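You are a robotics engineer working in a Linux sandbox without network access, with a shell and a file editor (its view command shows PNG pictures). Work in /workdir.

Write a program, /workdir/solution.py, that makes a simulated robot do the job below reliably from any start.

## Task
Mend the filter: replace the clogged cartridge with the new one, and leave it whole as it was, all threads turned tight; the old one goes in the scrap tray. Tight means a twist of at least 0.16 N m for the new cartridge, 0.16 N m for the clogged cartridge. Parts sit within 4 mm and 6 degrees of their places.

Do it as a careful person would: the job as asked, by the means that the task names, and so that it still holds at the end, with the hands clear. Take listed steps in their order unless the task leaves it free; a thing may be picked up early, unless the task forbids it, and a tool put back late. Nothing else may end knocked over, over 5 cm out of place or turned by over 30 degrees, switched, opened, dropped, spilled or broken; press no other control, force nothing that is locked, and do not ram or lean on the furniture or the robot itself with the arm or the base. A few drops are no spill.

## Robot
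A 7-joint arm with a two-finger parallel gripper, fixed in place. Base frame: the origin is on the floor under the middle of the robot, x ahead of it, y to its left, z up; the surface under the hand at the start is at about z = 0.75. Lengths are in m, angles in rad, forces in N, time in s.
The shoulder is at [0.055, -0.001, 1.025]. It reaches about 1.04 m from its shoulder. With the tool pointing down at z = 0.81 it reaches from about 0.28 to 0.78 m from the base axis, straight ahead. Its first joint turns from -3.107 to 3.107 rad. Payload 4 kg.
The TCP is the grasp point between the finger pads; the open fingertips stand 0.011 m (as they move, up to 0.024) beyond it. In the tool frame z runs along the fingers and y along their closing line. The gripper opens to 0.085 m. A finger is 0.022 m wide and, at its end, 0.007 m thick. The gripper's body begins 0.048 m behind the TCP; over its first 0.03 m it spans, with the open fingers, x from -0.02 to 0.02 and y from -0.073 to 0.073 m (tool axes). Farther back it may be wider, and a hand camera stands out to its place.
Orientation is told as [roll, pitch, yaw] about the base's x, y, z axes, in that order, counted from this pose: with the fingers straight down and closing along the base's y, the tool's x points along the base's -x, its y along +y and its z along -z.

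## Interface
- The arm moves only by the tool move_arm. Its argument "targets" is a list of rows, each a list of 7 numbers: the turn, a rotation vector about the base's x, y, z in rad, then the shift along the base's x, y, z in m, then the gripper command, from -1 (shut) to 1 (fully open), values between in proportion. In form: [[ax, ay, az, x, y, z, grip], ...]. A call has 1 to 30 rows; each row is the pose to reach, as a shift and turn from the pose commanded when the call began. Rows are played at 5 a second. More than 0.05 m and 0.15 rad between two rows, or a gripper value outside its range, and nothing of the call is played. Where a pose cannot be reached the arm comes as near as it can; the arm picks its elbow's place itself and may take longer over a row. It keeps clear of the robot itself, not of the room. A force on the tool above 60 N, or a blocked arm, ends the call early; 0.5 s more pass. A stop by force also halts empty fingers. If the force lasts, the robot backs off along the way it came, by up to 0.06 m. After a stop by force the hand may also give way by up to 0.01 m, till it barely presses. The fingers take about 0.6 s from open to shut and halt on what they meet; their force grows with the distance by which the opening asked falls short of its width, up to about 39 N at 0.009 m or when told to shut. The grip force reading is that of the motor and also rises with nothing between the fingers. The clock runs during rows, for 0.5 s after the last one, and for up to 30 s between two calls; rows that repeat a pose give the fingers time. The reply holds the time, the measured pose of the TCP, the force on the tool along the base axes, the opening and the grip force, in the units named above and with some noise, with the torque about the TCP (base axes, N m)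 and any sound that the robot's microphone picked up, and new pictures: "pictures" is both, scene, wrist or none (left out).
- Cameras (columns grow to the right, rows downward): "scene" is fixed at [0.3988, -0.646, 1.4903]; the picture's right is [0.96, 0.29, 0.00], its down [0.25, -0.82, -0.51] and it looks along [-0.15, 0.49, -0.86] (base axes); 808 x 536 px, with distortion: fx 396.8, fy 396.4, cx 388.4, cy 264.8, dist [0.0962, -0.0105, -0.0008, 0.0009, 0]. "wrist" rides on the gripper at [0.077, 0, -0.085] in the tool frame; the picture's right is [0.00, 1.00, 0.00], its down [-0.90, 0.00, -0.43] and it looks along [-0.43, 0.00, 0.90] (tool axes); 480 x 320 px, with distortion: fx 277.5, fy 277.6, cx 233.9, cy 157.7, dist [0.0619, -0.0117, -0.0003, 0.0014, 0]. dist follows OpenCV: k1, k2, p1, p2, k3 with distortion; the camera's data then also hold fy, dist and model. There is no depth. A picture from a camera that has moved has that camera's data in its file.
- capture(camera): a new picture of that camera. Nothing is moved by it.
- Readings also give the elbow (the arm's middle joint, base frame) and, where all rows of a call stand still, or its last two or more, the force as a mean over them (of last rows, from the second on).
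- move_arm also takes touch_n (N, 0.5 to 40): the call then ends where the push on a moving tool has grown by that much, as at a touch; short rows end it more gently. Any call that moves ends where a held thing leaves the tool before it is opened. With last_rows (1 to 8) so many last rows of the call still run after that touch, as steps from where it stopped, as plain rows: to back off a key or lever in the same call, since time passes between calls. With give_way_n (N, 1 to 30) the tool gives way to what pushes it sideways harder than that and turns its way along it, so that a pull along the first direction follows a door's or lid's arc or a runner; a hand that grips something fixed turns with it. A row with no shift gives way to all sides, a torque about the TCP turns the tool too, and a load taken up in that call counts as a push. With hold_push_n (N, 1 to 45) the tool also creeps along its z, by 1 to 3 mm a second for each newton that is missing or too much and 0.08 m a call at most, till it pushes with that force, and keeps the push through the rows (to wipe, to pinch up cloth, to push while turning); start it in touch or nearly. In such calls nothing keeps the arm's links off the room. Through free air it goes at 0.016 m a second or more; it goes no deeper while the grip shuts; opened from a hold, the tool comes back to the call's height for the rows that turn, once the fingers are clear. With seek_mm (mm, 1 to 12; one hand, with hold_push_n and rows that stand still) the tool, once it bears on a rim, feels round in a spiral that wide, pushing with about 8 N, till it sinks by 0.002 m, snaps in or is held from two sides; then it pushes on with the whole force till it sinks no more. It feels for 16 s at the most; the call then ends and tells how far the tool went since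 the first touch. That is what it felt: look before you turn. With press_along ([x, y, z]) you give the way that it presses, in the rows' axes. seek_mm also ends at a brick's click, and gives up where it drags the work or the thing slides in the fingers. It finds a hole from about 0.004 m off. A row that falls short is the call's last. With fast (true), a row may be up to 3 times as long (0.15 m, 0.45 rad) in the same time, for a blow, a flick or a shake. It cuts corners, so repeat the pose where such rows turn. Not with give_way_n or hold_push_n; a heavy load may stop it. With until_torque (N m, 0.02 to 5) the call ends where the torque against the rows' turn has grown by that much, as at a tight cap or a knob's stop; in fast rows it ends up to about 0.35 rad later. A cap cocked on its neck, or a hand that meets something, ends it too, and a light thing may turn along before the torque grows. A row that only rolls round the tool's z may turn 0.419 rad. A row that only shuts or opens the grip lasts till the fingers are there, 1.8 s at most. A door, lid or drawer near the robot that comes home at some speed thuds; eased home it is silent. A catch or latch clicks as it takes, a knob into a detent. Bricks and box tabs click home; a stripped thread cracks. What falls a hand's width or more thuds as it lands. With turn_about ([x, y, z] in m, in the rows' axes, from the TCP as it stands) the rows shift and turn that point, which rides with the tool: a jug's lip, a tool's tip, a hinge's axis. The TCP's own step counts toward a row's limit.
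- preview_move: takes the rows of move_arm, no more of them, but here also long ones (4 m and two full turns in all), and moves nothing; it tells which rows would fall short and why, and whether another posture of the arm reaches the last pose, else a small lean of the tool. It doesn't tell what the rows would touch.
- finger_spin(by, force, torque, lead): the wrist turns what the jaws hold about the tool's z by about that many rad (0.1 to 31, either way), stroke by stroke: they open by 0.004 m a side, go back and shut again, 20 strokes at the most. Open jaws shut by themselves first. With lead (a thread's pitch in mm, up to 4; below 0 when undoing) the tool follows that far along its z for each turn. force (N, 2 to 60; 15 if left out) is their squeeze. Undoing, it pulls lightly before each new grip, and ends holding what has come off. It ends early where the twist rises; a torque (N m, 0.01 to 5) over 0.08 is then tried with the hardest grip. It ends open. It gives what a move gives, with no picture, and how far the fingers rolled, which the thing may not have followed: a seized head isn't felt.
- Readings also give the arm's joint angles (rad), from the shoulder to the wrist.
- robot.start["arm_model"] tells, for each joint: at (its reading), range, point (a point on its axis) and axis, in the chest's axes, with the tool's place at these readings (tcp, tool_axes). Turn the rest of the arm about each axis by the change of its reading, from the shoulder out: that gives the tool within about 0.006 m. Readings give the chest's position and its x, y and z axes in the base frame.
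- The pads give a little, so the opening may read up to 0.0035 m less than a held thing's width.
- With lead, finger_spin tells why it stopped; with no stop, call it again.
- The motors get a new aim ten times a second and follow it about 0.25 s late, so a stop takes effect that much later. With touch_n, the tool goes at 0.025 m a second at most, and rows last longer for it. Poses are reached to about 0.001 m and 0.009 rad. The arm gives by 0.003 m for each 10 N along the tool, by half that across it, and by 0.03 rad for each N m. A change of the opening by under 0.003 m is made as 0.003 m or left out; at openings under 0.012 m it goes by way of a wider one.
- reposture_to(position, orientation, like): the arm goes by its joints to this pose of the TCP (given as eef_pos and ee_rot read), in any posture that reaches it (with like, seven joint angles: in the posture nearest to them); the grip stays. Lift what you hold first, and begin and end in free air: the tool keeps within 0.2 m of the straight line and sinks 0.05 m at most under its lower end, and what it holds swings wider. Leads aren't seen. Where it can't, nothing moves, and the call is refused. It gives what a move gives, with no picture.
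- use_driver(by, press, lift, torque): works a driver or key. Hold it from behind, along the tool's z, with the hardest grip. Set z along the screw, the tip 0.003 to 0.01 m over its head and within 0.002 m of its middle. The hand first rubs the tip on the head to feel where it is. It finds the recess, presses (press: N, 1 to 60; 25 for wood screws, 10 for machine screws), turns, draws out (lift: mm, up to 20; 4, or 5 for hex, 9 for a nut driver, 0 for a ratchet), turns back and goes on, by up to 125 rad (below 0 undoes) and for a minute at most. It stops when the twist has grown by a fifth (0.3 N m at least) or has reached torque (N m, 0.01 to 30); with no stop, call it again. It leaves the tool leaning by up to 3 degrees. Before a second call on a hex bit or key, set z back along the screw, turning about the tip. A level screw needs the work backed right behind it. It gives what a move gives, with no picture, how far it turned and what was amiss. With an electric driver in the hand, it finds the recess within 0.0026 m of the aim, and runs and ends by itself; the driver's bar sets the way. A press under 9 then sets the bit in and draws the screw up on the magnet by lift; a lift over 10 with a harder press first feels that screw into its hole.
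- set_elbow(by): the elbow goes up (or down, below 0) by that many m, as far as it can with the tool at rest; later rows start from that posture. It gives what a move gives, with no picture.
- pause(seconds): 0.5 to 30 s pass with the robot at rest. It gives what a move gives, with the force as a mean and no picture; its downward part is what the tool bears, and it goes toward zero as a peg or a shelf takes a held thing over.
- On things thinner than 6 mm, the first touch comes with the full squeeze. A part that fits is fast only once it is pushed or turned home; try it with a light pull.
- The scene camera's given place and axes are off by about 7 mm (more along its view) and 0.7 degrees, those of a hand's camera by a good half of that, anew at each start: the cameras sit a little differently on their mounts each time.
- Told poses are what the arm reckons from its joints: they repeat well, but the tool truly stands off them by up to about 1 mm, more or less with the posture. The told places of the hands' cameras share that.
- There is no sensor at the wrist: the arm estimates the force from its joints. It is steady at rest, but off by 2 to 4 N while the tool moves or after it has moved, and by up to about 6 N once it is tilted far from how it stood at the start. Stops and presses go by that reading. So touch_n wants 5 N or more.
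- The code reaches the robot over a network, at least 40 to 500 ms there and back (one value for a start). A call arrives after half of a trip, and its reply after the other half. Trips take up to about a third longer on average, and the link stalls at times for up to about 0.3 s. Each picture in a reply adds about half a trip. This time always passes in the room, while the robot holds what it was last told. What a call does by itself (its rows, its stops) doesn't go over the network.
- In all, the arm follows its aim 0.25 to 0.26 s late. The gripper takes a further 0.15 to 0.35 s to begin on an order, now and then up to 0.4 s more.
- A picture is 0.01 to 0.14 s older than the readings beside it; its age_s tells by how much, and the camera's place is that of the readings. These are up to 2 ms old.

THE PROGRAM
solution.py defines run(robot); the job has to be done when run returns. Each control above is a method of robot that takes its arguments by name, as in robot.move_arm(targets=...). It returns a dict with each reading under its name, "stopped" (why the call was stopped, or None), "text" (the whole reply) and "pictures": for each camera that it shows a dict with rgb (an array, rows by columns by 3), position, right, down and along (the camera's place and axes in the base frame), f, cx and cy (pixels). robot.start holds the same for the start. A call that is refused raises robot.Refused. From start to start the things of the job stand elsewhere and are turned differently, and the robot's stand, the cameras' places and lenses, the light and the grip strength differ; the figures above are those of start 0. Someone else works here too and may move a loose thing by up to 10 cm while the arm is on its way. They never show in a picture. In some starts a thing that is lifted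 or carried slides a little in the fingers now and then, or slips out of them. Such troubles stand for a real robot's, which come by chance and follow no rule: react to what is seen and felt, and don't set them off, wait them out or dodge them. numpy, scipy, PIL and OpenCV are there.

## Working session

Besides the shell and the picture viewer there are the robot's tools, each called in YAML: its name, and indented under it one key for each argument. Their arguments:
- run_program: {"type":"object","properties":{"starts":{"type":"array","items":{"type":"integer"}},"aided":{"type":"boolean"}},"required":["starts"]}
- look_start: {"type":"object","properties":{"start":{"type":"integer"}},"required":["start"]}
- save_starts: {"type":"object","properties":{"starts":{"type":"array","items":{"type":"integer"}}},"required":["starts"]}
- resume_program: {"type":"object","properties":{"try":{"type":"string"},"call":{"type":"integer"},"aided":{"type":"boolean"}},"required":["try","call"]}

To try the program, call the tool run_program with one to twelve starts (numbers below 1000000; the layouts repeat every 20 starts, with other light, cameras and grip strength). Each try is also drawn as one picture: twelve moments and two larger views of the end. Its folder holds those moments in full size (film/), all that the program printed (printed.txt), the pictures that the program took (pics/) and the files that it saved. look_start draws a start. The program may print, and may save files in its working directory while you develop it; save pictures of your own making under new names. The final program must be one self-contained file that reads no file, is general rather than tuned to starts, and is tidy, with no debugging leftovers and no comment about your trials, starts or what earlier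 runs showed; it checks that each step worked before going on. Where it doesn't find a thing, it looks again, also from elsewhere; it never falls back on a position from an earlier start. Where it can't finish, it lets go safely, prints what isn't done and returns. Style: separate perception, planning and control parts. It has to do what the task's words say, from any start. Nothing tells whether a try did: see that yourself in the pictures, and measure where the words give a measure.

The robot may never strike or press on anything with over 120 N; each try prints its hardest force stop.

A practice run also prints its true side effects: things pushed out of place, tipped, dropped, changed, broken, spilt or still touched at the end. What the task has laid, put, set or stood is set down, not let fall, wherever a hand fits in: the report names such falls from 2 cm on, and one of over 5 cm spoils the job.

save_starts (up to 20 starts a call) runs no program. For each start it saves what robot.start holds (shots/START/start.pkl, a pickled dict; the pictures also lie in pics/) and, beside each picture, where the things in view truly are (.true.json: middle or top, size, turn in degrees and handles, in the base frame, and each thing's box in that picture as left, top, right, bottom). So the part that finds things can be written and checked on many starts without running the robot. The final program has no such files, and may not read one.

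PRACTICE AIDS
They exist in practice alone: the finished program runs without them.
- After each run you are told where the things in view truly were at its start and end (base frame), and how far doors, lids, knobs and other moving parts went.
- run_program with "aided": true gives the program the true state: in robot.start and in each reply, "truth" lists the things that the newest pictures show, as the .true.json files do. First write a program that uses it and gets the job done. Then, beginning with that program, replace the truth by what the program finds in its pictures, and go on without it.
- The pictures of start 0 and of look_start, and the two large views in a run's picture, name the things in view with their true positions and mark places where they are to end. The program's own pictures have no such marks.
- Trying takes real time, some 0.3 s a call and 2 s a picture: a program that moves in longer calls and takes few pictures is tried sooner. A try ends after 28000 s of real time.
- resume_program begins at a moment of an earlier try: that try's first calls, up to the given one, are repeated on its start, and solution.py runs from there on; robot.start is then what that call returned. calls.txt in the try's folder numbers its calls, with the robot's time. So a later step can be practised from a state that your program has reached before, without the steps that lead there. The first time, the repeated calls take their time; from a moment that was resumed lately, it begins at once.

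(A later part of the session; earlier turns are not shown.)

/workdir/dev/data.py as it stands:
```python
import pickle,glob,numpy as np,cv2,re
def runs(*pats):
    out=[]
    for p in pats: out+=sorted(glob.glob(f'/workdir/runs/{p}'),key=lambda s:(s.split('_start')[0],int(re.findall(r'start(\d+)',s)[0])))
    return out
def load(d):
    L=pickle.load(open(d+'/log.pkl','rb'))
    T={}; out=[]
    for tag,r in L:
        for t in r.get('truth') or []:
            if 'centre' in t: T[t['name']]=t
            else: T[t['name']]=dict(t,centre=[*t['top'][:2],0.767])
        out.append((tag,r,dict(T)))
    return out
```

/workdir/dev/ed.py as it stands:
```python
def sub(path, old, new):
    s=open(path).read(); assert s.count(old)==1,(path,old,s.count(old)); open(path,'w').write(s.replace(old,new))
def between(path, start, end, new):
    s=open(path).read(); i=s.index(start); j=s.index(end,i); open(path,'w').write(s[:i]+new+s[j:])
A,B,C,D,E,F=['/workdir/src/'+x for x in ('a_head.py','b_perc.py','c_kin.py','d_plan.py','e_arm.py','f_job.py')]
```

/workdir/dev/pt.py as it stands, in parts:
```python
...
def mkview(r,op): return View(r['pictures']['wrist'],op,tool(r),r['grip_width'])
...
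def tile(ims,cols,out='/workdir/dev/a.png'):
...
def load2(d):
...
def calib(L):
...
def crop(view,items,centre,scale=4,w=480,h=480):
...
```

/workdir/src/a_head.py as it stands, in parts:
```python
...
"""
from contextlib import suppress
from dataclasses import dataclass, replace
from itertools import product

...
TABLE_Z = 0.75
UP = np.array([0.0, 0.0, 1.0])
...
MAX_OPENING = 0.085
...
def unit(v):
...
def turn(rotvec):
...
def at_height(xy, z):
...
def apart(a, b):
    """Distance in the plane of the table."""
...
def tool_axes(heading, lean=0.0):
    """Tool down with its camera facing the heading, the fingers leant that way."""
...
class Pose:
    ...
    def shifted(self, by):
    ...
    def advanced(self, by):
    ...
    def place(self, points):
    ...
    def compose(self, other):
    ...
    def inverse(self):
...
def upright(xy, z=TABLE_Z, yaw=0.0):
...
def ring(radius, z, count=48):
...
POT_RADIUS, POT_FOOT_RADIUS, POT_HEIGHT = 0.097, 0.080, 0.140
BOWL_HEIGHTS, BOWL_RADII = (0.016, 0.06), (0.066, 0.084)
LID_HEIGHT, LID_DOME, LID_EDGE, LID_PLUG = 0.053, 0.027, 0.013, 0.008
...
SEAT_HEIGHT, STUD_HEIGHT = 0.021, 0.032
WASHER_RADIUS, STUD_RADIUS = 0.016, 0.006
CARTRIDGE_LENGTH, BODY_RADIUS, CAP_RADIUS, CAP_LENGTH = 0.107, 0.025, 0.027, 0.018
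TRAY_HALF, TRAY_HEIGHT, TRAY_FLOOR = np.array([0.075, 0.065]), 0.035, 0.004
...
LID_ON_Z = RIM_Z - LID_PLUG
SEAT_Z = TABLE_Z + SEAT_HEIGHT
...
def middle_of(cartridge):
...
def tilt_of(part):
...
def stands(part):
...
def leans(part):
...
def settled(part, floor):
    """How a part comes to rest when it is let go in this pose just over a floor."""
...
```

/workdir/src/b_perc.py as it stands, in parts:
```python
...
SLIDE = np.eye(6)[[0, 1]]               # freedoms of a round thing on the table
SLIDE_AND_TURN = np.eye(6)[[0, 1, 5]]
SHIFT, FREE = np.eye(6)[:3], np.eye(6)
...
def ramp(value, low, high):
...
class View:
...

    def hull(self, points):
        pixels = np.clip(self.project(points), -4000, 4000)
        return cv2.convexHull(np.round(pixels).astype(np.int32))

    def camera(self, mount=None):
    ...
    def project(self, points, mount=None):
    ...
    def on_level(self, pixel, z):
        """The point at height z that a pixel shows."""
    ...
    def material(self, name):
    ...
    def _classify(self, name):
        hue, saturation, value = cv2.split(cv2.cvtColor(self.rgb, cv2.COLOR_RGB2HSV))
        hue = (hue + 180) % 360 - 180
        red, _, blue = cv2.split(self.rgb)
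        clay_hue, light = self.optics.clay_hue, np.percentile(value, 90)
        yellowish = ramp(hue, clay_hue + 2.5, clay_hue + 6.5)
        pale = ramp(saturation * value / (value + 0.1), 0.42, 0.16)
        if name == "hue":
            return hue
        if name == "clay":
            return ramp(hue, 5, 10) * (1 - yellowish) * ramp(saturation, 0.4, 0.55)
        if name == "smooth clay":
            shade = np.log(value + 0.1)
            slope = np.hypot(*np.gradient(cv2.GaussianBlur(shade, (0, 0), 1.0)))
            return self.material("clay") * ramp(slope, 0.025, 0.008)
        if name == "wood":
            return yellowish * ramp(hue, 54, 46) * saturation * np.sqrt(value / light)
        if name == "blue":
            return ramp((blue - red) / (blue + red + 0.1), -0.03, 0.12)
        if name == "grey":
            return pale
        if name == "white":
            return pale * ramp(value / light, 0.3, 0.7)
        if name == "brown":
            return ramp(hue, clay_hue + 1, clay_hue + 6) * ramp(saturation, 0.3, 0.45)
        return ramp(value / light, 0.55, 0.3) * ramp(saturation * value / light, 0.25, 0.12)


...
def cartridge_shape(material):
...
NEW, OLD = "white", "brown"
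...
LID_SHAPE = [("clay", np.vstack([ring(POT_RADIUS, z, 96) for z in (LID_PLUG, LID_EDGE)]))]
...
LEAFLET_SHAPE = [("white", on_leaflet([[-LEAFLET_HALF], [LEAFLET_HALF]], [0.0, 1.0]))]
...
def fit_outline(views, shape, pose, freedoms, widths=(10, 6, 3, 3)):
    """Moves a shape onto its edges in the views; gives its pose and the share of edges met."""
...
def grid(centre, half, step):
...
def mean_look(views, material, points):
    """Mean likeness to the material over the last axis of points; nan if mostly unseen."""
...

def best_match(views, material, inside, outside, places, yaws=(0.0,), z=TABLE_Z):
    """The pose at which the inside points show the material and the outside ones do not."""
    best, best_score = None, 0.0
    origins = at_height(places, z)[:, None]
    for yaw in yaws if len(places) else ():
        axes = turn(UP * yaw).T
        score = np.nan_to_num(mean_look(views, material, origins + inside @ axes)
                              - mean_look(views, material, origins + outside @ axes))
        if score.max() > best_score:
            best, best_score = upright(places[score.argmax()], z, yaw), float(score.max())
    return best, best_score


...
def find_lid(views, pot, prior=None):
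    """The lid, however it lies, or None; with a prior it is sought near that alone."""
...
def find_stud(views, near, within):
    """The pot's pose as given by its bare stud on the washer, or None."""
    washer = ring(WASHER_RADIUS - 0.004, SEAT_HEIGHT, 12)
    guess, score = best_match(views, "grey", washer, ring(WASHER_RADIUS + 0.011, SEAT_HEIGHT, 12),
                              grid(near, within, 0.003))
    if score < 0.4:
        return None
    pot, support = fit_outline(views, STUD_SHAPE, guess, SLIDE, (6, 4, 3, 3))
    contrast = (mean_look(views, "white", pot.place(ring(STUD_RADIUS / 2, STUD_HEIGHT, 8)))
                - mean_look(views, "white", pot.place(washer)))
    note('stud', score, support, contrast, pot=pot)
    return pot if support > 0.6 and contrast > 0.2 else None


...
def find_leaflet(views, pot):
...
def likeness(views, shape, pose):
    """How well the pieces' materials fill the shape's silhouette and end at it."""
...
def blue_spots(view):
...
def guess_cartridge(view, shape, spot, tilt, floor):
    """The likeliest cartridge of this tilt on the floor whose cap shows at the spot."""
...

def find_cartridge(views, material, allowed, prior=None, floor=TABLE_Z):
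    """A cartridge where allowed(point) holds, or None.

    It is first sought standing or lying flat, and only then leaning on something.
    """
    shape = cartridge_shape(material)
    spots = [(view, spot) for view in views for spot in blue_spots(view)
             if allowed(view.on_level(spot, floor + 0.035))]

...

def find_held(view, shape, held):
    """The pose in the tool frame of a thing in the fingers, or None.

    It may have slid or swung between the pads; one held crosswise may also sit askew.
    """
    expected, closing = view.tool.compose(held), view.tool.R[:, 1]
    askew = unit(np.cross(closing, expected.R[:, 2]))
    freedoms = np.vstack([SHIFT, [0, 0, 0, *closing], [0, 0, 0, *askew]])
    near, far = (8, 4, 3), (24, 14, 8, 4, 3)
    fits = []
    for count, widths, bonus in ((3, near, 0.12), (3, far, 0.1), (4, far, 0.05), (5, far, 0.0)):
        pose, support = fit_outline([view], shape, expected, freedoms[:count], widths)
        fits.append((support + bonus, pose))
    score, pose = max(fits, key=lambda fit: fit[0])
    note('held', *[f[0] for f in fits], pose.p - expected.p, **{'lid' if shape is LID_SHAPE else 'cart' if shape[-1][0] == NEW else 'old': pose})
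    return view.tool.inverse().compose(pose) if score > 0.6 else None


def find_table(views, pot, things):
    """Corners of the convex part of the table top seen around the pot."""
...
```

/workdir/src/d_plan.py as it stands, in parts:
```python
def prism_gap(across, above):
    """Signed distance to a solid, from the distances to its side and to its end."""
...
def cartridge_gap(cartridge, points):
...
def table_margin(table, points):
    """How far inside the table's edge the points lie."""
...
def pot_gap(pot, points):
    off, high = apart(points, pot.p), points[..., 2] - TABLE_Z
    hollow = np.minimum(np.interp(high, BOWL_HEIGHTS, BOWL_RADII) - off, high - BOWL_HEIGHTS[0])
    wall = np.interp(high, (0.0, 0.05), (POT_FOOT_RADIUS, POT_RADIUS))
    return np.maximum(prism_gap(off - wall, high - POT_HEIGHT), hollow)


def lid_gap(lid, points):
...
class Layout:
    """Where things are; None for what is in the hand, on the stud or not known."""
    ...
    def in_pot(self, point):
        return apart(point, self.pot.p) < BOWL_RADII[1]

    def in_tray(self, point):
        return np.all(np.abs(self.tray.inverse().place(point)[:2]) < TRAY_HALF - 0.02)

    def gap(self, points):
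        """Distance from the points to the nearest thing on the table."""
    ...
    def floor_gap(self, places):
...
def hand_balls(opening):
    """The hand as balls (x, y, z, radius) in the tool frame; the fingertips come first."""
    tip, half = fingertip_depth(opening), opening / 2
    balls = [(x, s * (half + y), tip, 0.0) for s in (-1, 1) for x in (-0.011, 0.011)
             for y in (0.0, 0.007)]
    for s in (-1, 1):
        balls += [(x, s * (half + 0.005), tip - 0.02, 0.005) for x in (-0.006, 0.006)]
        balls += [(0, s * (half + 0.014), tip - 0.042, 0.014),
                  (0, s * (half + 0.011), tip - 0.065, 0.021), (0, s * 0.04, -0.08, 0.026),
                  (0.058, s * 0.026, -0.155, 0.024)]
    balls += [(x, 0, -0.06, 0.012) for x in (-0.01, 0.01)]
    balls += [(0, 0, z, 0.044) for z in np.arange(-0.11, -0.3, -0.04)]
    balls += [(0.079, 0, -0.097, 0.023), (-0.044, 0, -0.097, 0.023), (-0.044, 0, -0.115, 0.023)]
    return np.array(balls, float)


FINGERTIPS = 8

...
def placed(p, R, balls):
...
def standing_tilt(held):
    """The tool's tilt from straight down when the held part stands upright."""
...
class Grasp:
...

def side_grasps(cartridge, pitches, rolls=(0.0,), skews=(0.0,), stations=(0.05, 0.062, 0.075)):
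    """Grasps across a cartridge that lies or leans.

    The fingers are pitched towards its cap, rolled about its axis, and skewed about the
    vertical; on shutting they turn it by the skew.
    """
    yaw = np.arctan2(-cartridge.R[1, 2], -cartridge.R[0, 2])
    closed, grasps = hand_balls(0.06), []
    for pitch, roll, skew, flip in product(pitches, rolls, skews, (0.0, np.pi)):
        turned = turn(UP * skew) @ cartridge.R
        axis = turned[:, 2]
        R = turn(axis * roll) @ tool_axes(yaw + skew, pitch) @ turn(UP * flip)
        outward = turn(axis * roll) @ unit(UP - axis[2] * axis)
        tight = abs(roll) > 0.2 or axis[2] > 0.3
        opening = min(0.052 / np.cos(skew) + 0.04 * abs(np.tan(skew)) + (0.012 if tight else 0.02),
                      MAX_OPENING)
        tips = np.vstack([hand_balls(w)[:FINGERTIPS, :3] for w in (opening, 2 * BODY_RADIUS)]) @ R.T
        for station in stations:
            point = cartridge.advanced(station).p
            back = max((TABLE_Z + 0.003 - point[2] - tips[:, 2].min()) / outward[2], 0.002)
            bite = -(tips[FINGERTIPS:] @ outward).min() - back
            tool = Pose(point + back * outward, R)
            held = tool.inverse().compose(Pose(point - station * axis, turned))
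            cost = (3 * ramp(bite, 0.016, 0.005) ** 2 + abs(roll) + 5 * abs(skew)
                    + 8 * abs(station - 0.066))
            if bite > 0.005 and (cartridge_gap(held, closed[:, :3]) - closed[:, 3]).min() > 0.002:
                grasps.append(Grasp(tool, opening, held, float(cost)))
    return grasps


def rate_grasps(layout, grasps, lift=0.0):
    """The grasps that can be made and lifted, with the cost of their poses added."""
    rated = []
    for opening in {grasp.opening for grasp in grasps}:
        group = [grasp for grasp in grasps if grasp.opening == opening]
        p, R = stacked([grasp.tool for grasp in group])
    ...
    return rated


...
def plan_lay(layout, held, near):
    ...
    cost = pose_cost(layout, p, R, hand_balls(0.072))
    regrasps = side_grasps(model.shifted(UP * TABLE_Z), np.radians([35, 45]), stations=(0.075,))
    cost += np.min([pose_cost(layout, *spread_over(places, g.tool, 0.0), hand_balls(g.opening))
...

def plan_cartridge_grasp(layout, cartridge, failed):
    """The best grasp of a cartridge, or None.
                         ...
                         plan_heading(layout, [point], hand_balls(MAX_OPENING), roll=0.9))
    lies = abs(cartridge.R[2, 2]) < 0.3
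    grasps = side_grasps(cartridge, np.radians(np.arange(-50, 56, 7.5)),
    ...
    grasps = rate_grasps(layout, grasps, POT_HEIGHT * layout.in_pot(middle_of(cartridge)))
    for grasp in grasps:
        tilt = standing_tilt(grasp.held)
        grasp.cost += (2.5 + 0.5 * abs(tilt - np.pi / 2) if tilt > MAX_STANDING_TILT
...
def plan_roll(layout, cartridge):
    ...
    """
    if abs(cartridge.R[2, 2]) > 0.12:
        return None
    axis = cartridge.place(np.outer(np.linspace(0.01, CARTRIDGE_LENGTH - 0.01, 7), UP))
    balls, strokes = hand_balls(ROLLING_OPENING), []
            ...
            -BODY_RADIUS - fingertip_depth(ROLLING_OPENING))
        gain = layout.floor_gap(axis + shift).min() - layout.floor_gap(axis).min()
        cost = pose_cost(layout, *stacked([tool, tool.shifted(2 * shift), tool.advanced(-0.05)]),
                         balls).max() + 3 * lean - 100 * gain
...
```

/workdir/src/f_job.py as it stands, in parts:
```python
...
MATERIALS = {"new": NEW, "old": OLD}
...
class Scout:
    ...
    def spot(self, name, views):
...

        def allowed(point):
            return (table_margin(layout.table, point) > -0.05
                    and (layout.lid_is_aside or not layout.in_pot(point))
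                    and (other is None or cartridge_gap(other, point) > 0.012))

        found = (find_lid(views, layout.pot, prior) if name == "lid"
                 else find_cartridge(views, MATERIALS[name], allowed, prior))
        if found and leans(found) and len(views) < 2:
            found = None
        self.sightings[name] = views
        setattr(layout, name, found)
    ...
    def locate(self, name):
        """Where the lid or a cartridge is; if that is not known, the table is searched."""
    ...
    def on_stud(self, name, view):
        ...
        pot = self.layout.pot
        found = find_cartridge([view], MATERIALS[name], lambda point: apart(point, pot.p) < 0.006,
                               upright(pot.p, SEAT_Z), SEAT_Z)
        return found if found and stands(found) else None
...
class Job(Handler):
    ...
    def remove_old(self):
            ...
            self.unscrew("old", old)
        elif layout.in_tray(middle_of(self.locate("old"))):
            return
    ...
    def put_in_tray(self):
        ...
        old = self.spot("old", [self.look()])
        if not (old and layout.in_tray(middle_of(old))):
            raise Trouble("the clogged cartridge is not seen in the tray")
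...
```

View /workdir/dev/a.png

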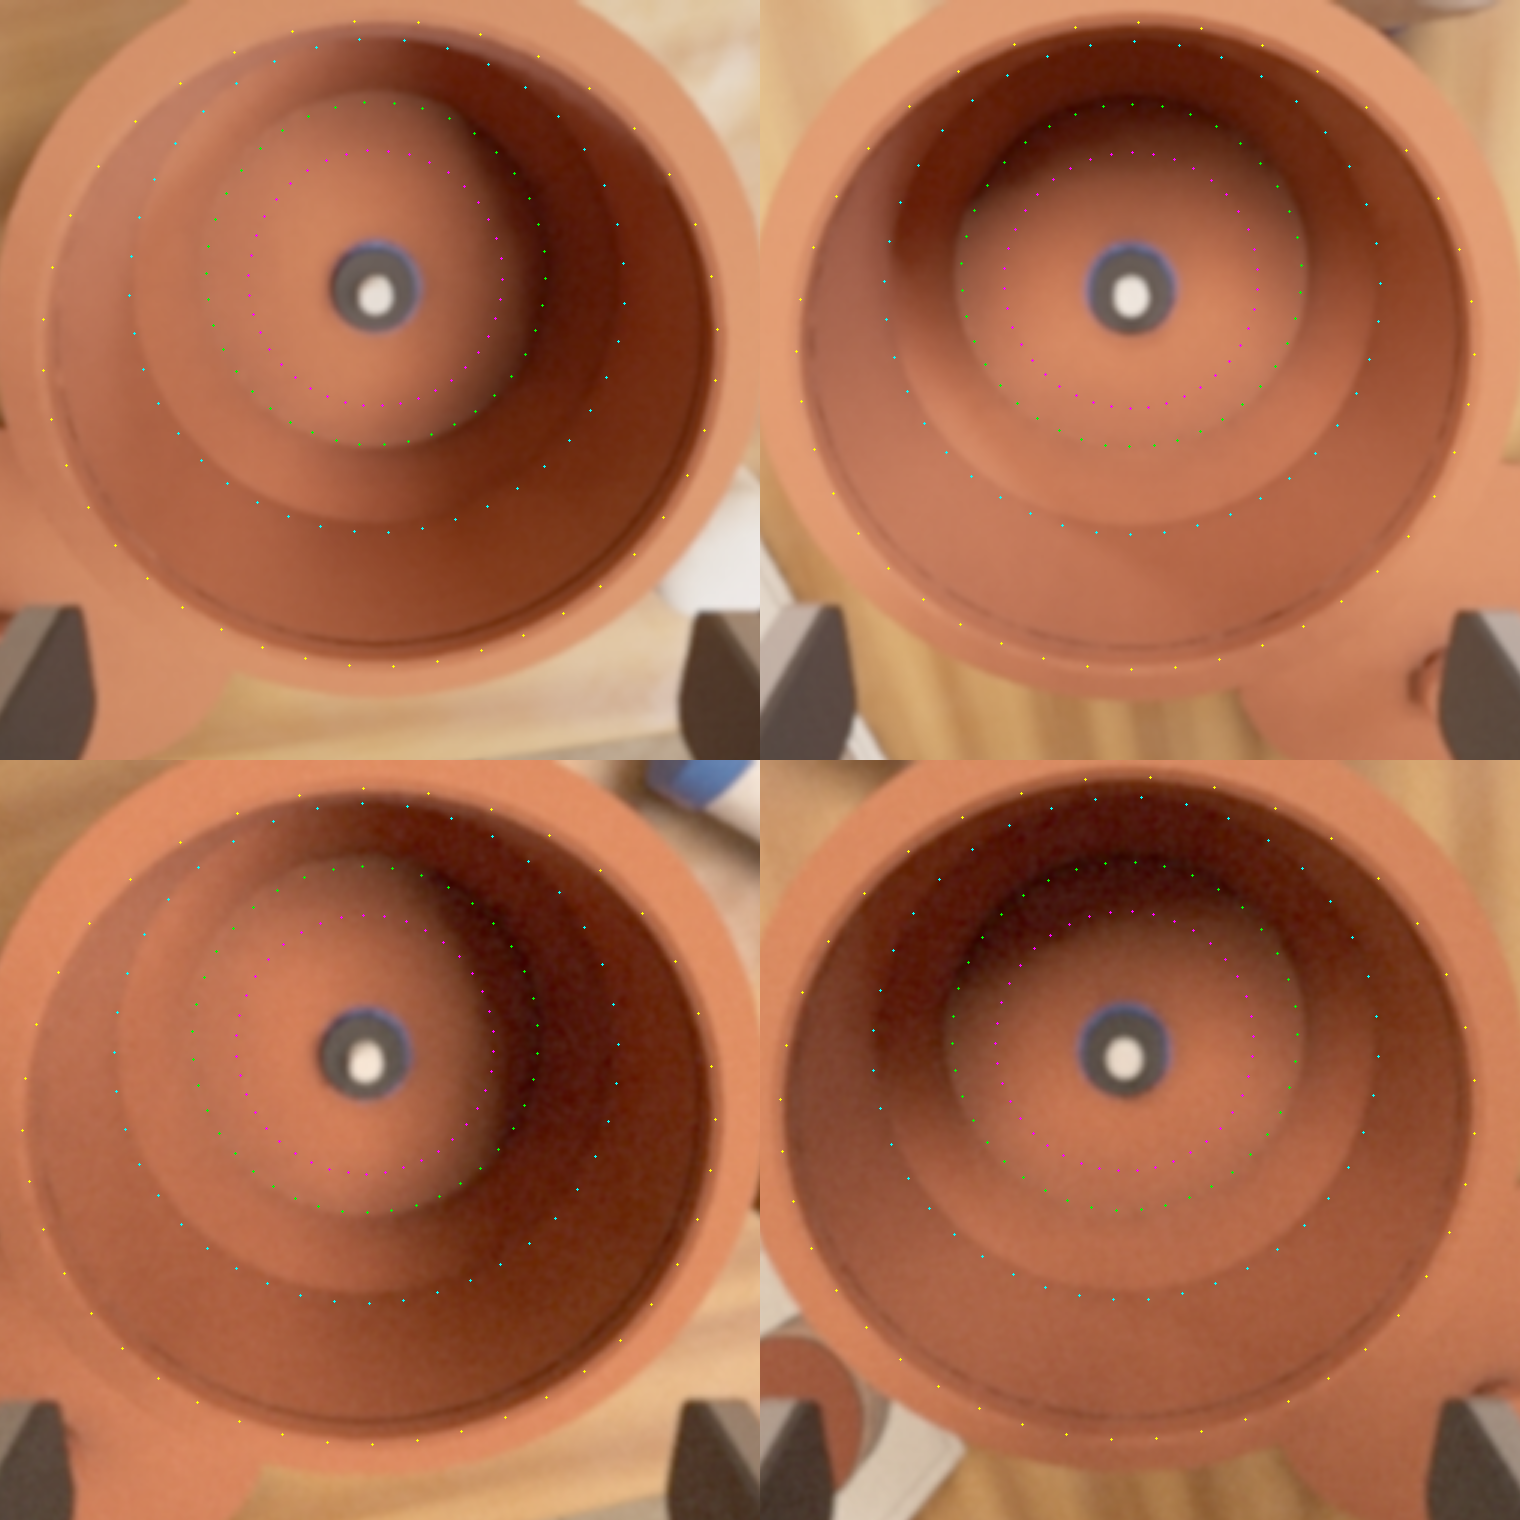

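View /workdir/dev/b.png

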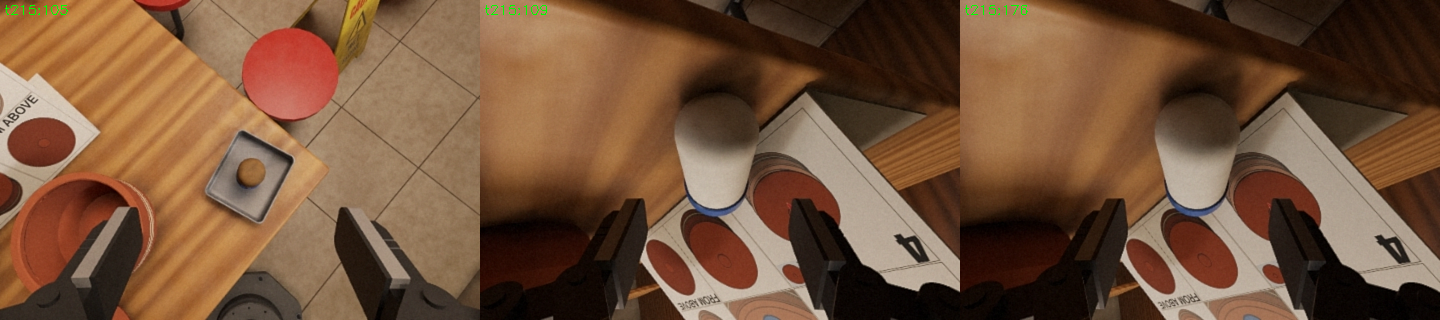

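```bash
cd /workdir && cat > /tmp/e.py <<'EOF'
exec(open('/workdir/dev/ed.py').read())
sub(A,'BOWL_HEIGHTS, BOWL_RADII = (0.016, 0.06), (0.066, 0.084)','BOWL_HEIGHTS, BOWL_RADII = (0.012, 0.055, POT_HEIGHT), (0.068, 0.081, 0.084)')
sub(B,'''        return ramp(value / light, 0.55, 0.3) * ramp(saturation * value / light, 0.25, 0.12)
''','''        if name == "dark brown":
            return self.material("brown") * ramp(value / light, 0.95, 0.55)
        raise ValueError(name)
''')
between(B,'def find_cartridge(','def find_held(','''def guess_standing(views, material, allowed, count=3):
    """Likely places of a standing cartridge whose cap is hidden under it or in the shade."""
    top = CARTRIDGE_LENGTH - 0.01
    inside = np.vstack([ring(0.016, top, 8), np.outer([0.04, 0.06, 0.08, top], UP)])
    look = "dark brown" if material == OLD else material
    places, guesses = grid(views[0].camera().p, 0.6, 0.006), []
    places = places[allowed(at_height(places, TABLE_Z + 0.05))]
    for _ in range(count):
        guess, score = best_match(views, look, inside, ring(0.033, top, 12), places)
        if score < 0.1:
            break
        guesses.append(guess)
        places = places[apart(places, guess.p) > 0.04]
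    return guesses


def find_cartridge(views, material, allowed, floor, prior=None):
    """A cartridge where allowed(points) holds, or None; floor(point) is what it would rest on.

    It is first sought standing or lying flat, and only then leaning on something.
    """
    shape = cartridge_shape(material)
    spots = [(view, spot, view.on_level(spot, TABLE_Z + 0.035))
             for view in views for spot in blue_spots(view)]

    def fit(guess, freedoms, penalty=0.0):
        size = np.mean([v.focal[0] / np.linalg.norm(v.camera().p - guess.p) for v in views])
        widths = (int(0.016 * size) + 2, int(0.009 * size) + 2, 5, 3, 3)
        pose, support = fit_outline(views, shape, guess, freedoms, widths)
        good = allowed(middle_of(pose)) and support > 0.5
        return (support + likeness(views, shape, pose) - penalty if good else 0.0), pose

    def fit_at_rest(guess):
        guess = settled(guess, floor(middle_of(guess)))
        return fit(guess, SLIDE if stands(guess) else SLIDE_AND_TURN)

    def guesses(tilts, count):
        found = [guess_cartridge(view, shape, spot, tilt, floor(point))
                 for view, spot, point in spots if allowed(point) for tilt in np.radians(tilts)]
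        return [pose for _, pose in sorted(found, key=lambda guess: -guess[0])[:count]]

    priors = [prior] if prior else []
    fits = [fit_at_rest(guess) for guess in priors + guesses((0, 92), 5)]
    if max((score for score, _ in fits), default=0.0) < 1.3:
        fits += [fit_at_rest(guess) for guess in guess_standing(views, material, allowed)]
        others = priors + [pose for _, pose in sorted(fits, key=lambda fit: -fit[0])[:3]]
        fits += [fit(guess, FREE, 0.15 if len(views) > 1 else 0.35)
                 for guess in others + guesses((20, 40, 60, 75, 110), 6)]
    score, pose = max(fits, key=lambda fit: fit[0], default=(0.0, None))
    note('cartridge', score, len(fits), **{'cart' if material == NEW else 'old': pose})
    return pose if score > 0.9 else None


''')
sub(D,'''    wall = np.interp(high, (0.0, 0.05), (POT_FOOT_RADIUS, POT_RADIUS))
    return np.maximum(prism_gap(off - wall, high - POT_HEIGHT), hollow)''','''    wall = np.interp(high, (0.0, 0.05), (POT_FOOT_RADIUS, POT_RADIUS))
    return np.min([np.maximum(prism_gap(off - wall, high - POT_HEIGHT), hollow),
                   prism_gap(off - WASHER_RADIUS, high - SEAT_HEIGHT),
                   prism_gap(off - STUD_RADIUS, high - STUD_HEIGHT)], axis=0)''')
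sub(D,'''        return apart(point, self.pot.p) < BOWL_RADII[1]

    def in_tray(self, point):
        return np.all(np.abs(self.tray.inverse().place(point)[:2]) < TRAY_HALF - 0.02)
''','''        return apart(point, self.pot.p) < BOWL_RADII[-1]

    def in_tray(self, point):
        return bool(self.tray) and np.all(np.abs(self.tray.inverse().place(point)[:2]) < TRAY_HALF)

    def rests_in_tray(self, cartridge):
        return not leans(cartridge) and all(self.in_tray(cartridge.advanced(along).p)
                                            for along in (0.0, CARTRIDGE_LENGTH))

    def floor(self, point):
        """Height of what a thing at this place would rest on."""
        return TABLE_Z + max(BOWL_HEIGHTS[0] * self.in_pot(point), TRAY_FLOOR * self.in_tray(point))
''')
sub(D,'for x in (-0.011, 0.011)\n','for x in (-0.011, 0.0, 0.011)\n')
sub(D,'FINGERTIPS = 8','FINGERTIPS = 12')
between(D,'def side_grasps(','def rate_grasps(','''def side_grasps(cartridge, pitches, rolls, skews, stations, play=0.02, backs=(0.002,)):
    """Grasps across a cartridge that lies or leans, at stations along it.

    The fingers are pitched towards its cap, rolled about its axis, and skewed about the
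    vertical (all in degrees); on shutting they turn it by the skew.  They are opened with
    some play, and the TCP stays back from the axis.
    """
    yaw = np.arctan2(-cartridge.R[1, 2], -cartridge.R[0, 2])
    closed, grasps = hand_balls(0.06), []
    for pitch, roll, skew, flip in np.radians(list(product(pitches, rolls, skews, (0, 180)))):
        turned = turn(UP * skew) @ cartridge.R
        axis = turned[:, 2]
        R = turn(axis * roll) @ tool_axes(yaw + skew, pitch) @ turn(UP * flip)
        outward = turn(axis * roll) @ unit(UP - axis[2] * axis)
        spare = min(play, 0.012) if abs(roll) > 0.2 or axis[2] > 0.3 else play
        opening = min(0.052 / np.cos(skew) + 0.04 * abs(np.tan(skew)) + spare, MAX_OPENING)
        tips = np.vstack([hand_balls(w)[:FINGERTIPS, :3] for w in (opening, 2 * BODY_RADIUS)]) @ R.T
        for station, least_back in product(stations, backs):
            point = cartridge.advanced(station).p
            back = max((TABLE_Z + 0.003 - point[2] - tips[:, 2].min()) / outward[2], least_back)
            bite = -(tips[FINGERTIPS:] @ outward).min() - back
            tool = Pose(point + back * outward, R)
            held = tool.inverse().compose(Pose(point - station * axis, turned))
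            cost = (3 * ramp(bite, 0.016, 0.005) ** 2 + abs(roll) + 5 * abs(skew)
                    + 8 * abs(station - 0.066))
            if bite > 0.005 and (cartridge_gap(held, closed[:, :3]) - closed[:, 3]).min() > 0.002:
                grasps.append(Grasp(tool, opening, held, float(cost)))
    return grasps


''')
sub(D,"side_grasps(model.shifted(UP * TABLE_Z), np.radians([35, 45]), stations=(0.075,))","side_grasps(model.shifted(UP * TABLE_Z), (35, 45), (0,), (0,), (0.075,))")
between(D,'''    lies = abs(cartridge.R[2, 2]) < 0.3''','''    for grasp in grasps:
        tilt''','''    pitches, rolls = np.arange(-50, 56, 7.5), (-28, -22, -15, -8, 0, 8, 15, 22, 28)
    in_pot = layout.in_pot(middle_of(cartridge))
    if cartridge.R[2, 2] > 0.3:
        grasps = side_grasps(cartridge, pitches, rolls, (0,), (0.035, 0.05, 0.062, 0.075, 0.085))
    elif in_pot:
        grasps = side_grasps(cartridge, range(-30, 31, 6), range(-24, 25, 4), (0,),
                             np.arange(0.02, 0.09, 0.005), play=0.005, backs=(0.006, 0.013))
    else:
        grasps = side_grasps(cartridge, pitches, rolls, (-26, -14, 0, 14, 26), (0.05, 0.062, 0.075))
    grasps = rate_grasps(layout, grasps, POT_HEIGHT * in_pot)
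''')
sub(D,"    if abs(cartridge.R[2, 2]) > 0.12:\n        return None\n","    if stands(cartridge) or leans(cartridge) or layout.in_pot(middle_of(cartridge)):\n        return None\n")
sub(D,'''        gain = layout.floor_gap(axis + shift).min() - layout.floor_gap(axis).min()
''','''        gain = layout.gap(axis + 2 * shift).min() - max(layout.gap(axis - 2 * shift).min(), 0.0)
''')
sub(F,'''        def allowed(point):
            return (table_margin(layout.table, point) > -0.05
                    and (layout.lid_is_aside or not layout.in_pot(point))
                    and (other is None or cartridge_gap(other, point) > 0.012))

        found = (find_lid(views, layout.pot, prior) if name == "lid"
                 else find_cartridge(views, MATERIALS[name], allowed, prior))
        if found and leans(found) and len(views) < 2:
            found = None
''','''        def allowed(points):
            return ((table_margin(layout.table, points) > -0.05)
                    & (layout.lid_is_aside | ~layout.in_pot(points))
                    & (other is None or cartridge_gap(other, points) > 0.012))

        if name == "lid":
            found = find_lid(views, layout.pot, prior)
        else:
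            found = find_cartridge(views, MATERIALS[name], allowed, layout.floor, prior)
            found = None if found and leans(found) and len(views) < 2 else found
''')
sub(F,'''        found = find_cartridge([view], MATERIALS[name], lambda point: apart(point, pot.p) < 0.006,
                               upright(pot.p, SEAT_Z), SEAT_Z)''','''        found = find_cartridge([view], MATERIALS[name], lambda points: apart(points, pot.p) < 0.006,
                               lambda point: SEAT_Z, upright(pot.p, SEAT_Z))''')
sub(F,'elif layout.in_tray(middle_of(self.locate("old"))):','elif layout.rests_in_tray(self.locate("old")):')
sub(F,'if not (old and layout.in_tray(middle_of(old))):','if not (old and layout.rests_in_tray(old)):')
EOF
python /tmp/e.py; cat >> dev/pt.py <<'EOF'
def survey_layout(L,op,T):
    S=[(r,t) for tag,r,t in L if tag.endswith('survey') and r['pictures']]
    V=[mkview(r,op) for r,_ in S[:4]]
    pot=upright(T['clay filter pot']['centre']); lid0=upright(pot.p,LID_ON_Z); leaf=find_leaflet(V,pot)
    things=[np.vstack([lid0.place(LID_SHAPE[0][1]), pot.place(ring(0.08, 0.0))])]+([leaf.place(LEAFLET_SHAPE[0][1])] if leaf else [])
    t=T['clay filter lid']; lid=upright(t['centre'],t['foot_top_z'][0]) if t['tilt']<3 else None
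    t=T['scrap tray']
    return Layout(find_table(V,pot,things),pot,lid,upright(t['centre'],yaw=np.radians(t['yaw'])),leaf)
EOF
cat > dev/t15.py <<'EOF'
exec(open('/workdir/dev/pt.py').read())
def note(tag,*a,**k):
    if tag in('cartridge',): print(np.round(a,2),end=' ')
for d,mat,sets in (('212',NEW,[(198,200,202,204)]),('220',OLD,[(134,136,138,140)]),('216',OLD,[(135,137,139,141),(143,146),(143,),(146,)]),('213',OLD,[(80,82,84,86),(78,)]),('215',NEW,[(109,)])):
    L=load2('runs/028_start'+d); op=calib(L); T=L[sets[0][-1]][2]; lay=survey_layout(L,op,T)
    t=T['new cartridge' if mat==NEW else 'clogged cartridge']
    for idx in sets:
        V=[mkview(L[i][1],op) for i in idx]; t0=time.time()
        c=find_cartridge(V,mat,lambda p:table_margin(lay.table,p)>-0.05,lay.floor)
        print(d,idx,c and (middle_of(c)-t['centre'])*1e3,c and round(np.degrees(tilt_of(c))),t['tilt'],'%.1fs'%(time.time()-t0))
    if d=='213':
        t0=time.time(); g=plan_cartridge_grasp(lay,c,[]); print(time.time()-t0)
        b=hand_balls(g.opening); gap=lay.gap(placed(g.tool.p,g.tool.R,b))-b[:,3]
        print(g.cost,g.opening,np.sort(gap)[:6]*1e3,np.argsort(gap)[:6],g.held.p*1e3,np.degrees(standing_tilt(g.held)))
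EOF
python dev/t15.py
```

```text
[ 1.2 16. ] 212 (198, 200, 202, 204) [-0.5 -0.1  0.5] 0 0 3.2s
[ 0. 17.] 220 (134, 136, 138, 140) None None 0 4.2s
[ 1.1 17. ] 216 (135, 137, 139, 141) [-1.7 -2.8 -1.5] 0 5 2.7s
[1.2 6. ] 216 (143, 146) [-1.4 -2.7 -1.5] 0 5 0.6s
[1.2 6. ] 216 (143,) [-1.6 -2.8 -1.5] 0 5 0.3s
[1.2 6. ] 216 (146,) [-1.1 -2.5 -1.5] 0 5 0.3s
[1.5 5. ] 213 (80, 82, 84, 86) [-1.6 -0.8  0. ] 92 92 1.2s
[1.5 4. ] 213 (78,) [-1.4 -0.6  0. ] 92 92 0.4s
1.0159101486206055
26.639353091191406 0.056999999999999995 [-1.  -1.   0.7  1.5  1.7  3. ] [31  5 14  7  3  1] [-70.2   0.  -11.7] 109.99999999999999
[ 0.9 13. ] 215 (109,) None None 92 1.1s
```

```bash
cd /workdir && cat > dev/t16.py <<'EOF'
exec(open('/workdir/dev/pt.py').read())
L=load2('runs/028_start220'); op=calib(L); T=L[140][2]; lay=survey_layout(L,op,T); t=T['clogged cartridge']
V=[mkview(L[i][1],op) for i in (134,136,138,140)]
sh=cartridge_shape(OLD)
print([(g.p-t['centre'])*1e3 for g in guess_standing(V,OLD,lambda p:table_margin(lay.table,p)>-0.05)])
p=upright(t['centre']); q,s=fit_outline(V,sh,p,SLIDE,(9,6,5,3,3)); print((q.p-p.p)*1e3,s,likeness(V,sh,q),likeness(V,sh,p))
ims=[crop(v,[(sh,q)],t['centre'],4,380,380) for v in V]
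for name in ('dark brown','brown','blue'):
  for v in V:
    m=cv2.resize((v.material(name)*255).astype('u1'),None,fx=4,fy=4); c=(v.project(np.array(t['centre']))*4).astype(int)
    m=cv2.copyMakeBorder(m,1000,1000,1000,1000,0)[c[1]+810:c[1]+1190,c[0]+810:c[0]+1190]; ims.append(np.dstack([m]*3))
tile(ims,4)
EOF
python dev/t16.py
```

```text
[array([ 22.2, 335.1, -53. ]), array([400.2,  71.1, -53. ]), array([232.2, 143.1, -53. ])]
[2. 0. 0.] 0.7902097902097902 0.29769083857536316 0.290413498878479
```

View /workdir/dev/a.png

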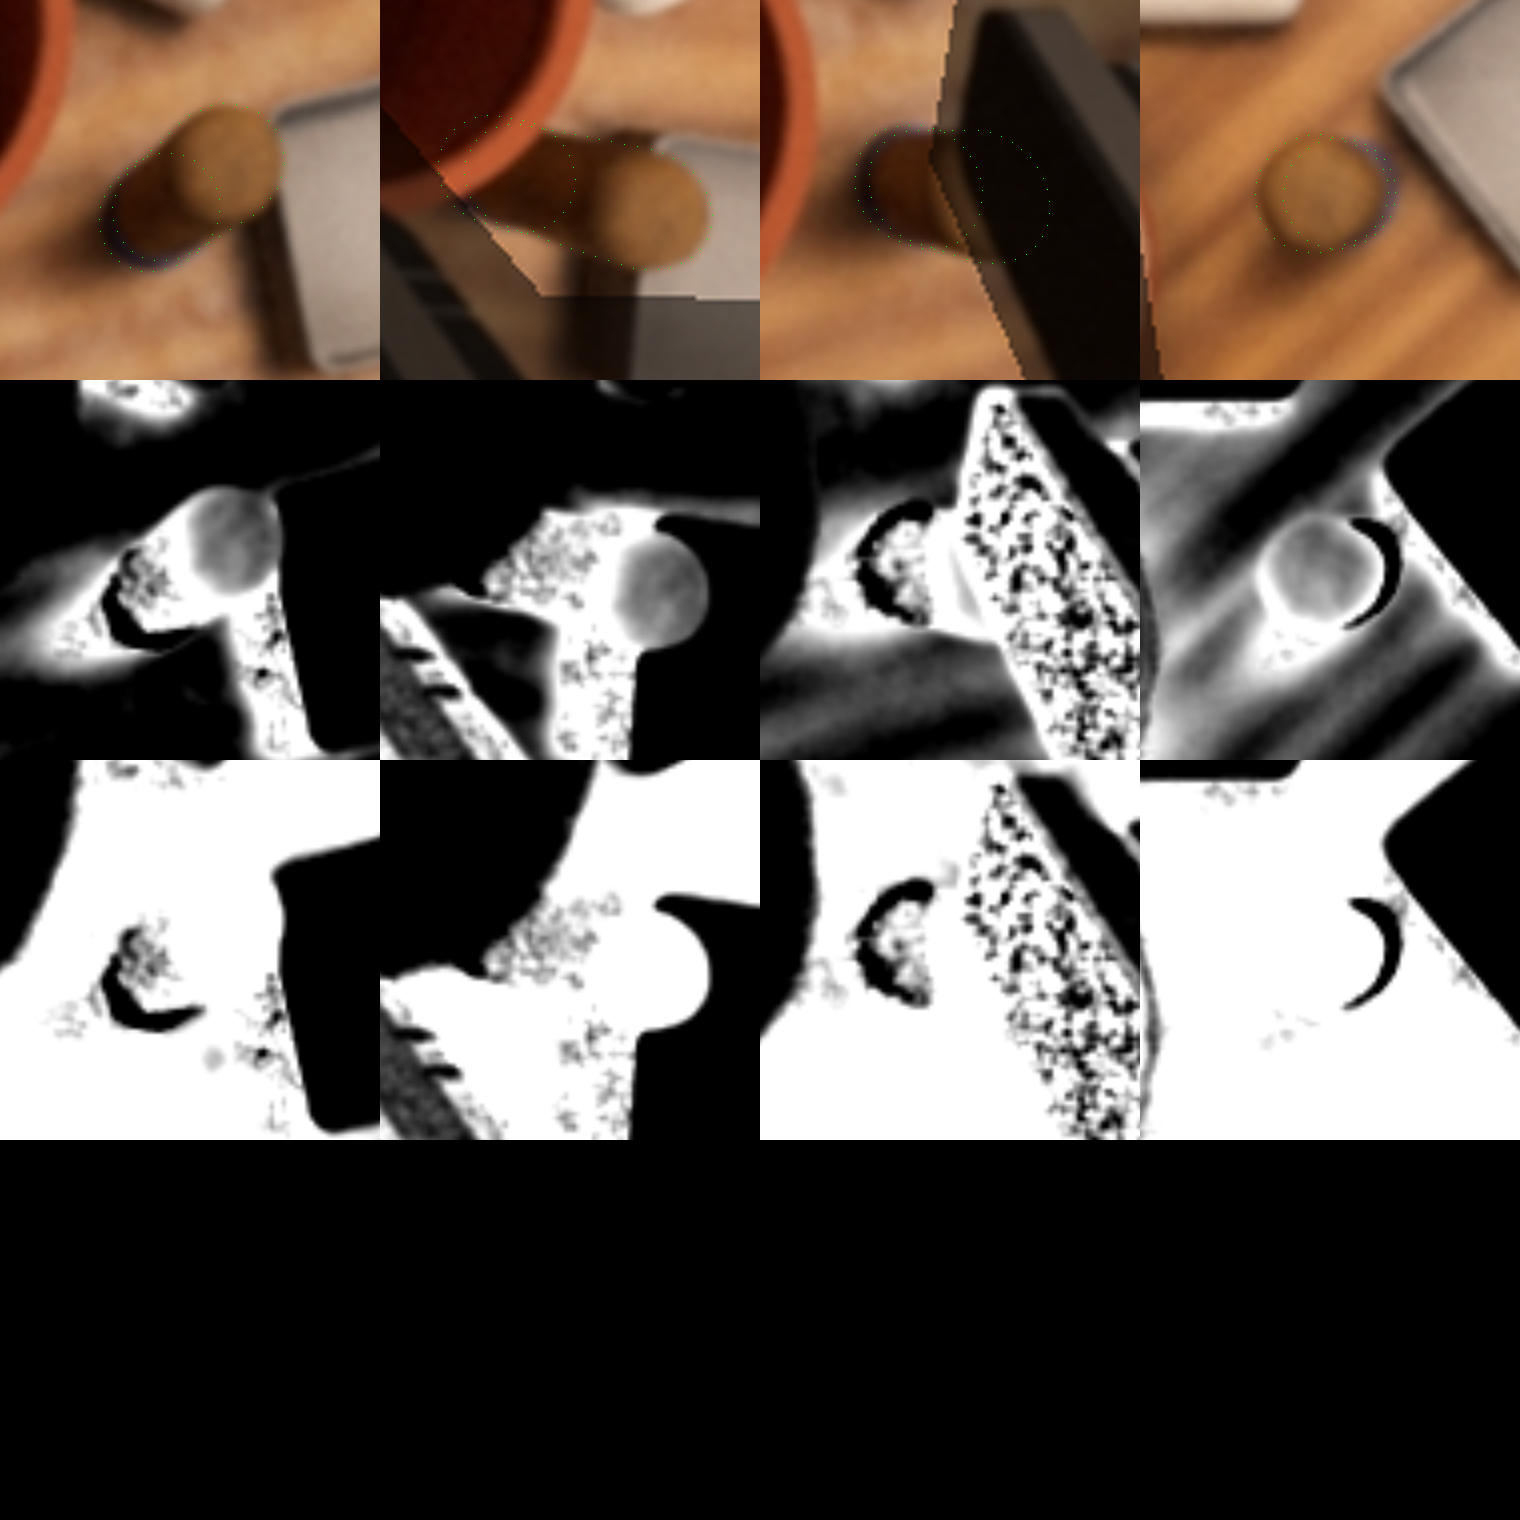

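```bash
cd /workdir && cat > dev/t17.py <<'EOF'
exec(open('/workdir/dev/pt.py').read())
import glob
caps=[];bgs=[]
for d in sorted(glob.glob('runs/026_*')+glob.glob('runs/028_*')):
    L=load2(d); op=calib(L); c=[];b=[]
    for tag,r,T in L:
        if not r['pictures'] or 'wrist' not in r['pictures'] or not ('look_around' in tag or tag.endswith('survey')): continue
        v=mkview(r,op); excl=np.zeros(v.clear.shape,np.uint8); pot=np.array(T['clay filter pot']['centre'])
        for n in ('new cartridge','clogged cartridge'):
            t=T.get(n)
            if not t: continue
            cv2.circle(excl,tuple(np.round(v.project(np.array(t['centre']))).astype(int).tolist()),45,1,-1)
            if t['tilt']==0 and apart(t['centre'],pot)>0.13:
                p=upright(t['centre'],t['foot_top_z'][0]); m=[cv2.fillConvexPoly(np.zeros_like(excl),v.hull(p.place(k)),1) for _,k in cartridge_shape(NEW)]
                occ=cv2.fillConvexPoly(np.zeros_like(excl),v.hull(upright(pot).place(np.vstack([ring(.097,z) for z in (0,.14)]))),1)
                own=(m[0]>m[1])&(v.clear>0)&(occ==0)
                if own.sum()>20:
                    px=v.rgb[own]; k=np.argsort(px[:,0]-px[:,2])[:10]; c.append(px[k].mean(0))
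        cv2.circle(excl,tuple(np.round(v.project(at_height(pot,SEAT_Z))).astype(int).tolist()),15,1,-1)
        if 'leaflet' in T: cv2.circle(excl,tuple(np.round(v.project(np.array(T['leaflet']['centre']))).astype(int).tolist()),130,1,-1)
        b.append(v.rgb[(excl==0)&(v.clear>0)][::7])
    b=np.vstack(b); f=lambda p:np.stack([(p[:,2]-p[:,0])/(p[:,2]+p[:,0]+.1),(p[:,2]-p[:,1])/(p[:,2]+p[:,1]+.1)],1)
    np.set_printoptions(precision=2)
    fb=f(b); keep=fb[:,0]>-0.15
    print(d[-3:],'bg',np.percentile(fb[keep],[90,99,99.9],axis=0).T.ravel(), keep.mean().round(3), 'cap',len(c), np.percentile(f(np.array(c)),[10,50],axis=0).T.ravel() if c else '')
EOF
python dev/t17.py
```

```text
200 bg [-0.08 -0.07  0.05 -0.03 -0.02  0.07] 0.122 cap 0 
201 bg [-0.04 -0.03  0.06 -0.01 -0.    0.05] 0.104 cap 0 
202 bg [-0.08 -0.06  0.02 -0.03 -0.02  0.03] 0.117 cap 0 
203 bg [-0.08 -0.06  0.06 -0.04 -0.03  0.04] 0.089 cap 7 [-0.11  0.09 -0.01  0.11]
204 bg [-0.05 -0.04  0.32 -0.03 -0.02  0.18] 0.138 cap 0 
205 bg [-0.06 -0.05  0.03 -0.02 -0.01  0.04] 0.132 cap 0 
206 bg [-0.06 -0.05  0.07 -0.03 -0.02  0.04] 0.091 cap 2 [0.05 0.08 0.06 0.08]
207 bg [-0.06 -0.04  0.09 -0.03 -0.02  0.12] 0.104 cap 0 
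208 bg [-0.02 -0.01  0.07 -0.01  0.    0.04] 0.106 cap 6 [-0.26  0.15 -0.12  0.12]
209 bg [-0.11 -0.1   0.01 -0.05 -0.04  0.09] 0.081 cap 0 
210 bg [-0.07 -0.04  0.19 -0.03 -0.01  0.15] 0.072 cap 4 [-0.01  0.09  0.01  0.08]
211 bg [-0.01  0.01  0.01  0.    0.01  0.01] 0.263 cap 80 [-0.13  0.08 -0.02  0.1 ]
212 bg [-0.05 -0.03 -0.03 -0.02 -0.01  0.01] 0.077 cap 22 [-0.24 -0.04 -0.06  0.04]
213 bg [-0.07 -0.06  0.08 -0.03 -0.02  0.1 ] 0.11 cap 3 [0.01 0.1  0.06 0.1 ]
214 bg [-0.05 -0.04 -0.03 -0.02 -0.01 -0.  ] 0.095 cap 4 [-0.23  0.01 -0.08  0.07]
215 bg [-0.07 -0.05  0.09 -0.03 -0.01  0.13] 0.066 cap 17 [-0.01  0.05  0.02  0.07]
216 bg [-0.04 -0.03  0.01 -0.02 -0.01  0.04] 0.104 cap 12 [-0.19 -0.16 -0.05 -0.02]
217 bg [-0.05 -0.04  0.09 -0.02 -0.01  0.06] 0.07 cap 2 [0.12 0.18 0.1  0.14]
218 bg [-0.07 -0.05  0.02 -0.04 -0.02  0.03] 0.103 cap 3 [0.04 0.19 0.05 0.14]
219 bg [-0.05 -0.04  0.17 -0.03 -0.01  0.15] 0.078 cap 9 [-0.07  0.1  -0.01  0.09]
220 bg [-0.1  -0.09  0.01 -0.04 -0.03  0.02] 0.073 cap 15 [-0.27 -0.15 -0.06 -0.  ]
221 bg [-0.05 -0.04  0.03 -0.02 -0.    0.04] 0.092 cap 3 [-0.12 -0.12 -0.01  0.01]
```

```bash
cd /workdir && cat > /tmp/e.py <<'EOF'
exec(open('/workdir/dev/ed.py').read())
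sub(A,'from contextlib import suppress\n','from contextlib import suppress\nfrom copy import copy\n')
sub(B,'''    def hull(self, points):''','''    def part(self, points, within):
        """The view of only what is within, or without, the outline of a convex body."""
        view = copy(self)
        mask = cv2.fillConvexPoly(np.zeros_like(self.clear), self.hull(points), 1.0)
        view.clear = self.clear * (mask if within else 1 - mask)
        return view

    def hull(self, points):''')
sub(B,'''def best_match(views''','''def contrast(views, material, inside, outside):
    """How much more the inside points show the material than the outside ones."""
    return np.nan_to_num(mean_look(views, material, inside) - mean_look(views, material, outside))


def best_match(views''')
sub(B,'''        score = np.nan_to_num(mean_look(views, material, origins + inside @ axes)
                              - mean_look(views, material, origins + outside @ axes))
''','''        score = contrast(views, material, origins + inside @ axes, origins + outside @ axes)
''')
sub(B,'''    contrast = (mean_look(views, "white", pot.place(ring(STUD_RADIUS / 2, STUD_HEIGHT, 8)))
                - mean_look(views, "white", pot.place(washer)))
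    note('stud', score, support, contrast, pot=pot)
    return pot if support > 0.6 and contrast > 0.2 else None''','''    tip = contrast(views, "white", pot.place(ring(STUD_RADIUS / 2, STUD_HEIGHT, 8)), pot.place(washer))
    note('stud', score, support, tip, pot=pot)
    return pot if support > 0.6 and tip > 0.2 else None''')
between(B,'def guess_standing(','def find_cartridge(','''def guess_standing(views, material, allowed, count=5):
    """Likely places of a standing cartridge whose cap is hidden under it or in the shade."""
    top = CARTRIDGE_LENGTH - 0.01
    inside = np.vstack([ring(0.016, top, 8), np.outer([0.04, 0.06, 0.08, top], UP)])
    places = at_height(grid(views[0].camera().p, 0.6, 0.006), TABLE_Z)
    places = places[allowed(places + UP * 0.05)]
    score = sum(contrast([view], "dark brown" if material == OLD else material,
                         places[:, None] + inside, places[:, None] + ring(0.033, top, 12))
                for view in views)
    guesses = []
    while len(guesses) < count and score.max(initial=0.0) > 0.15:
        guesses.append(upright(places[score.argmax()]))
        score[apart(places, guesses[-1].p) < 0.04] = 0.0
    return guesses


''')
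sub(B,'''        good = allowed(middle_of(pose)) and support > 0.5
''','''        body = pose.place(np.outer(np.linspace(0.03, 0.09, 6), UP))
        mistaken = (mean_look(views, OLD if material == NEW else NEW, body)
                    > mean_look(views, material, body) + 0.4)
        good = allowed(middle_of(pose)) and support > 0.5 and not mistaken
''')
sub(B,'''def find_held(''','''def find_loose_cartridge(views, material, layout, other, prior):
    """A cartridge on the table or in the open pot, but not where the other one is, or None."""
    pot = layout.pot
    outside = pot.place(np.vstack([ring(POT_FOOT_RADIUS, 0.0), ring(POT_RADIUS, POT_HEIGHT)]))
    opening = pot.place(ring(BOWL_RADII[-1], POT_HEIGHT))
    places = [False, True] if layout.lid_is_aside else [False]
    fits = []
    for in_pot in places:
        def allowed(points, in_pot=in_pot):
            return ((layout.in_pot(points) == in_pot) & (table_margin(layout.table, points) > -0.05)
                    & (other is None or cartridge_gap(other, points) > 0.012))

        parts = [view.part(opening if in_pot else outside, in_pot) for view in views]
        fits.append(fit_cartridge(parts, material, allowed, layout.floor, prior))
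    score, pose = max(fits, key=lambda fit: fit[0])
    return pose if score > 0.9 and (len(views) > 1 or not leans(pose)) else None


def find_held(''')
EOF
python /tmp/e.py; grep -n "def find_cartridge" -A45 src/b_perc.py | head -5
```

```text
471:def find_cartridge(views, material, allowed, floor, prior=None):
472-    """A cartridge where allowed(points) holds, or None; floor(point) is what it would rest on.
473-
474-    It is first sought standing or lying flat, and only then leaning on something.
475-    """
```

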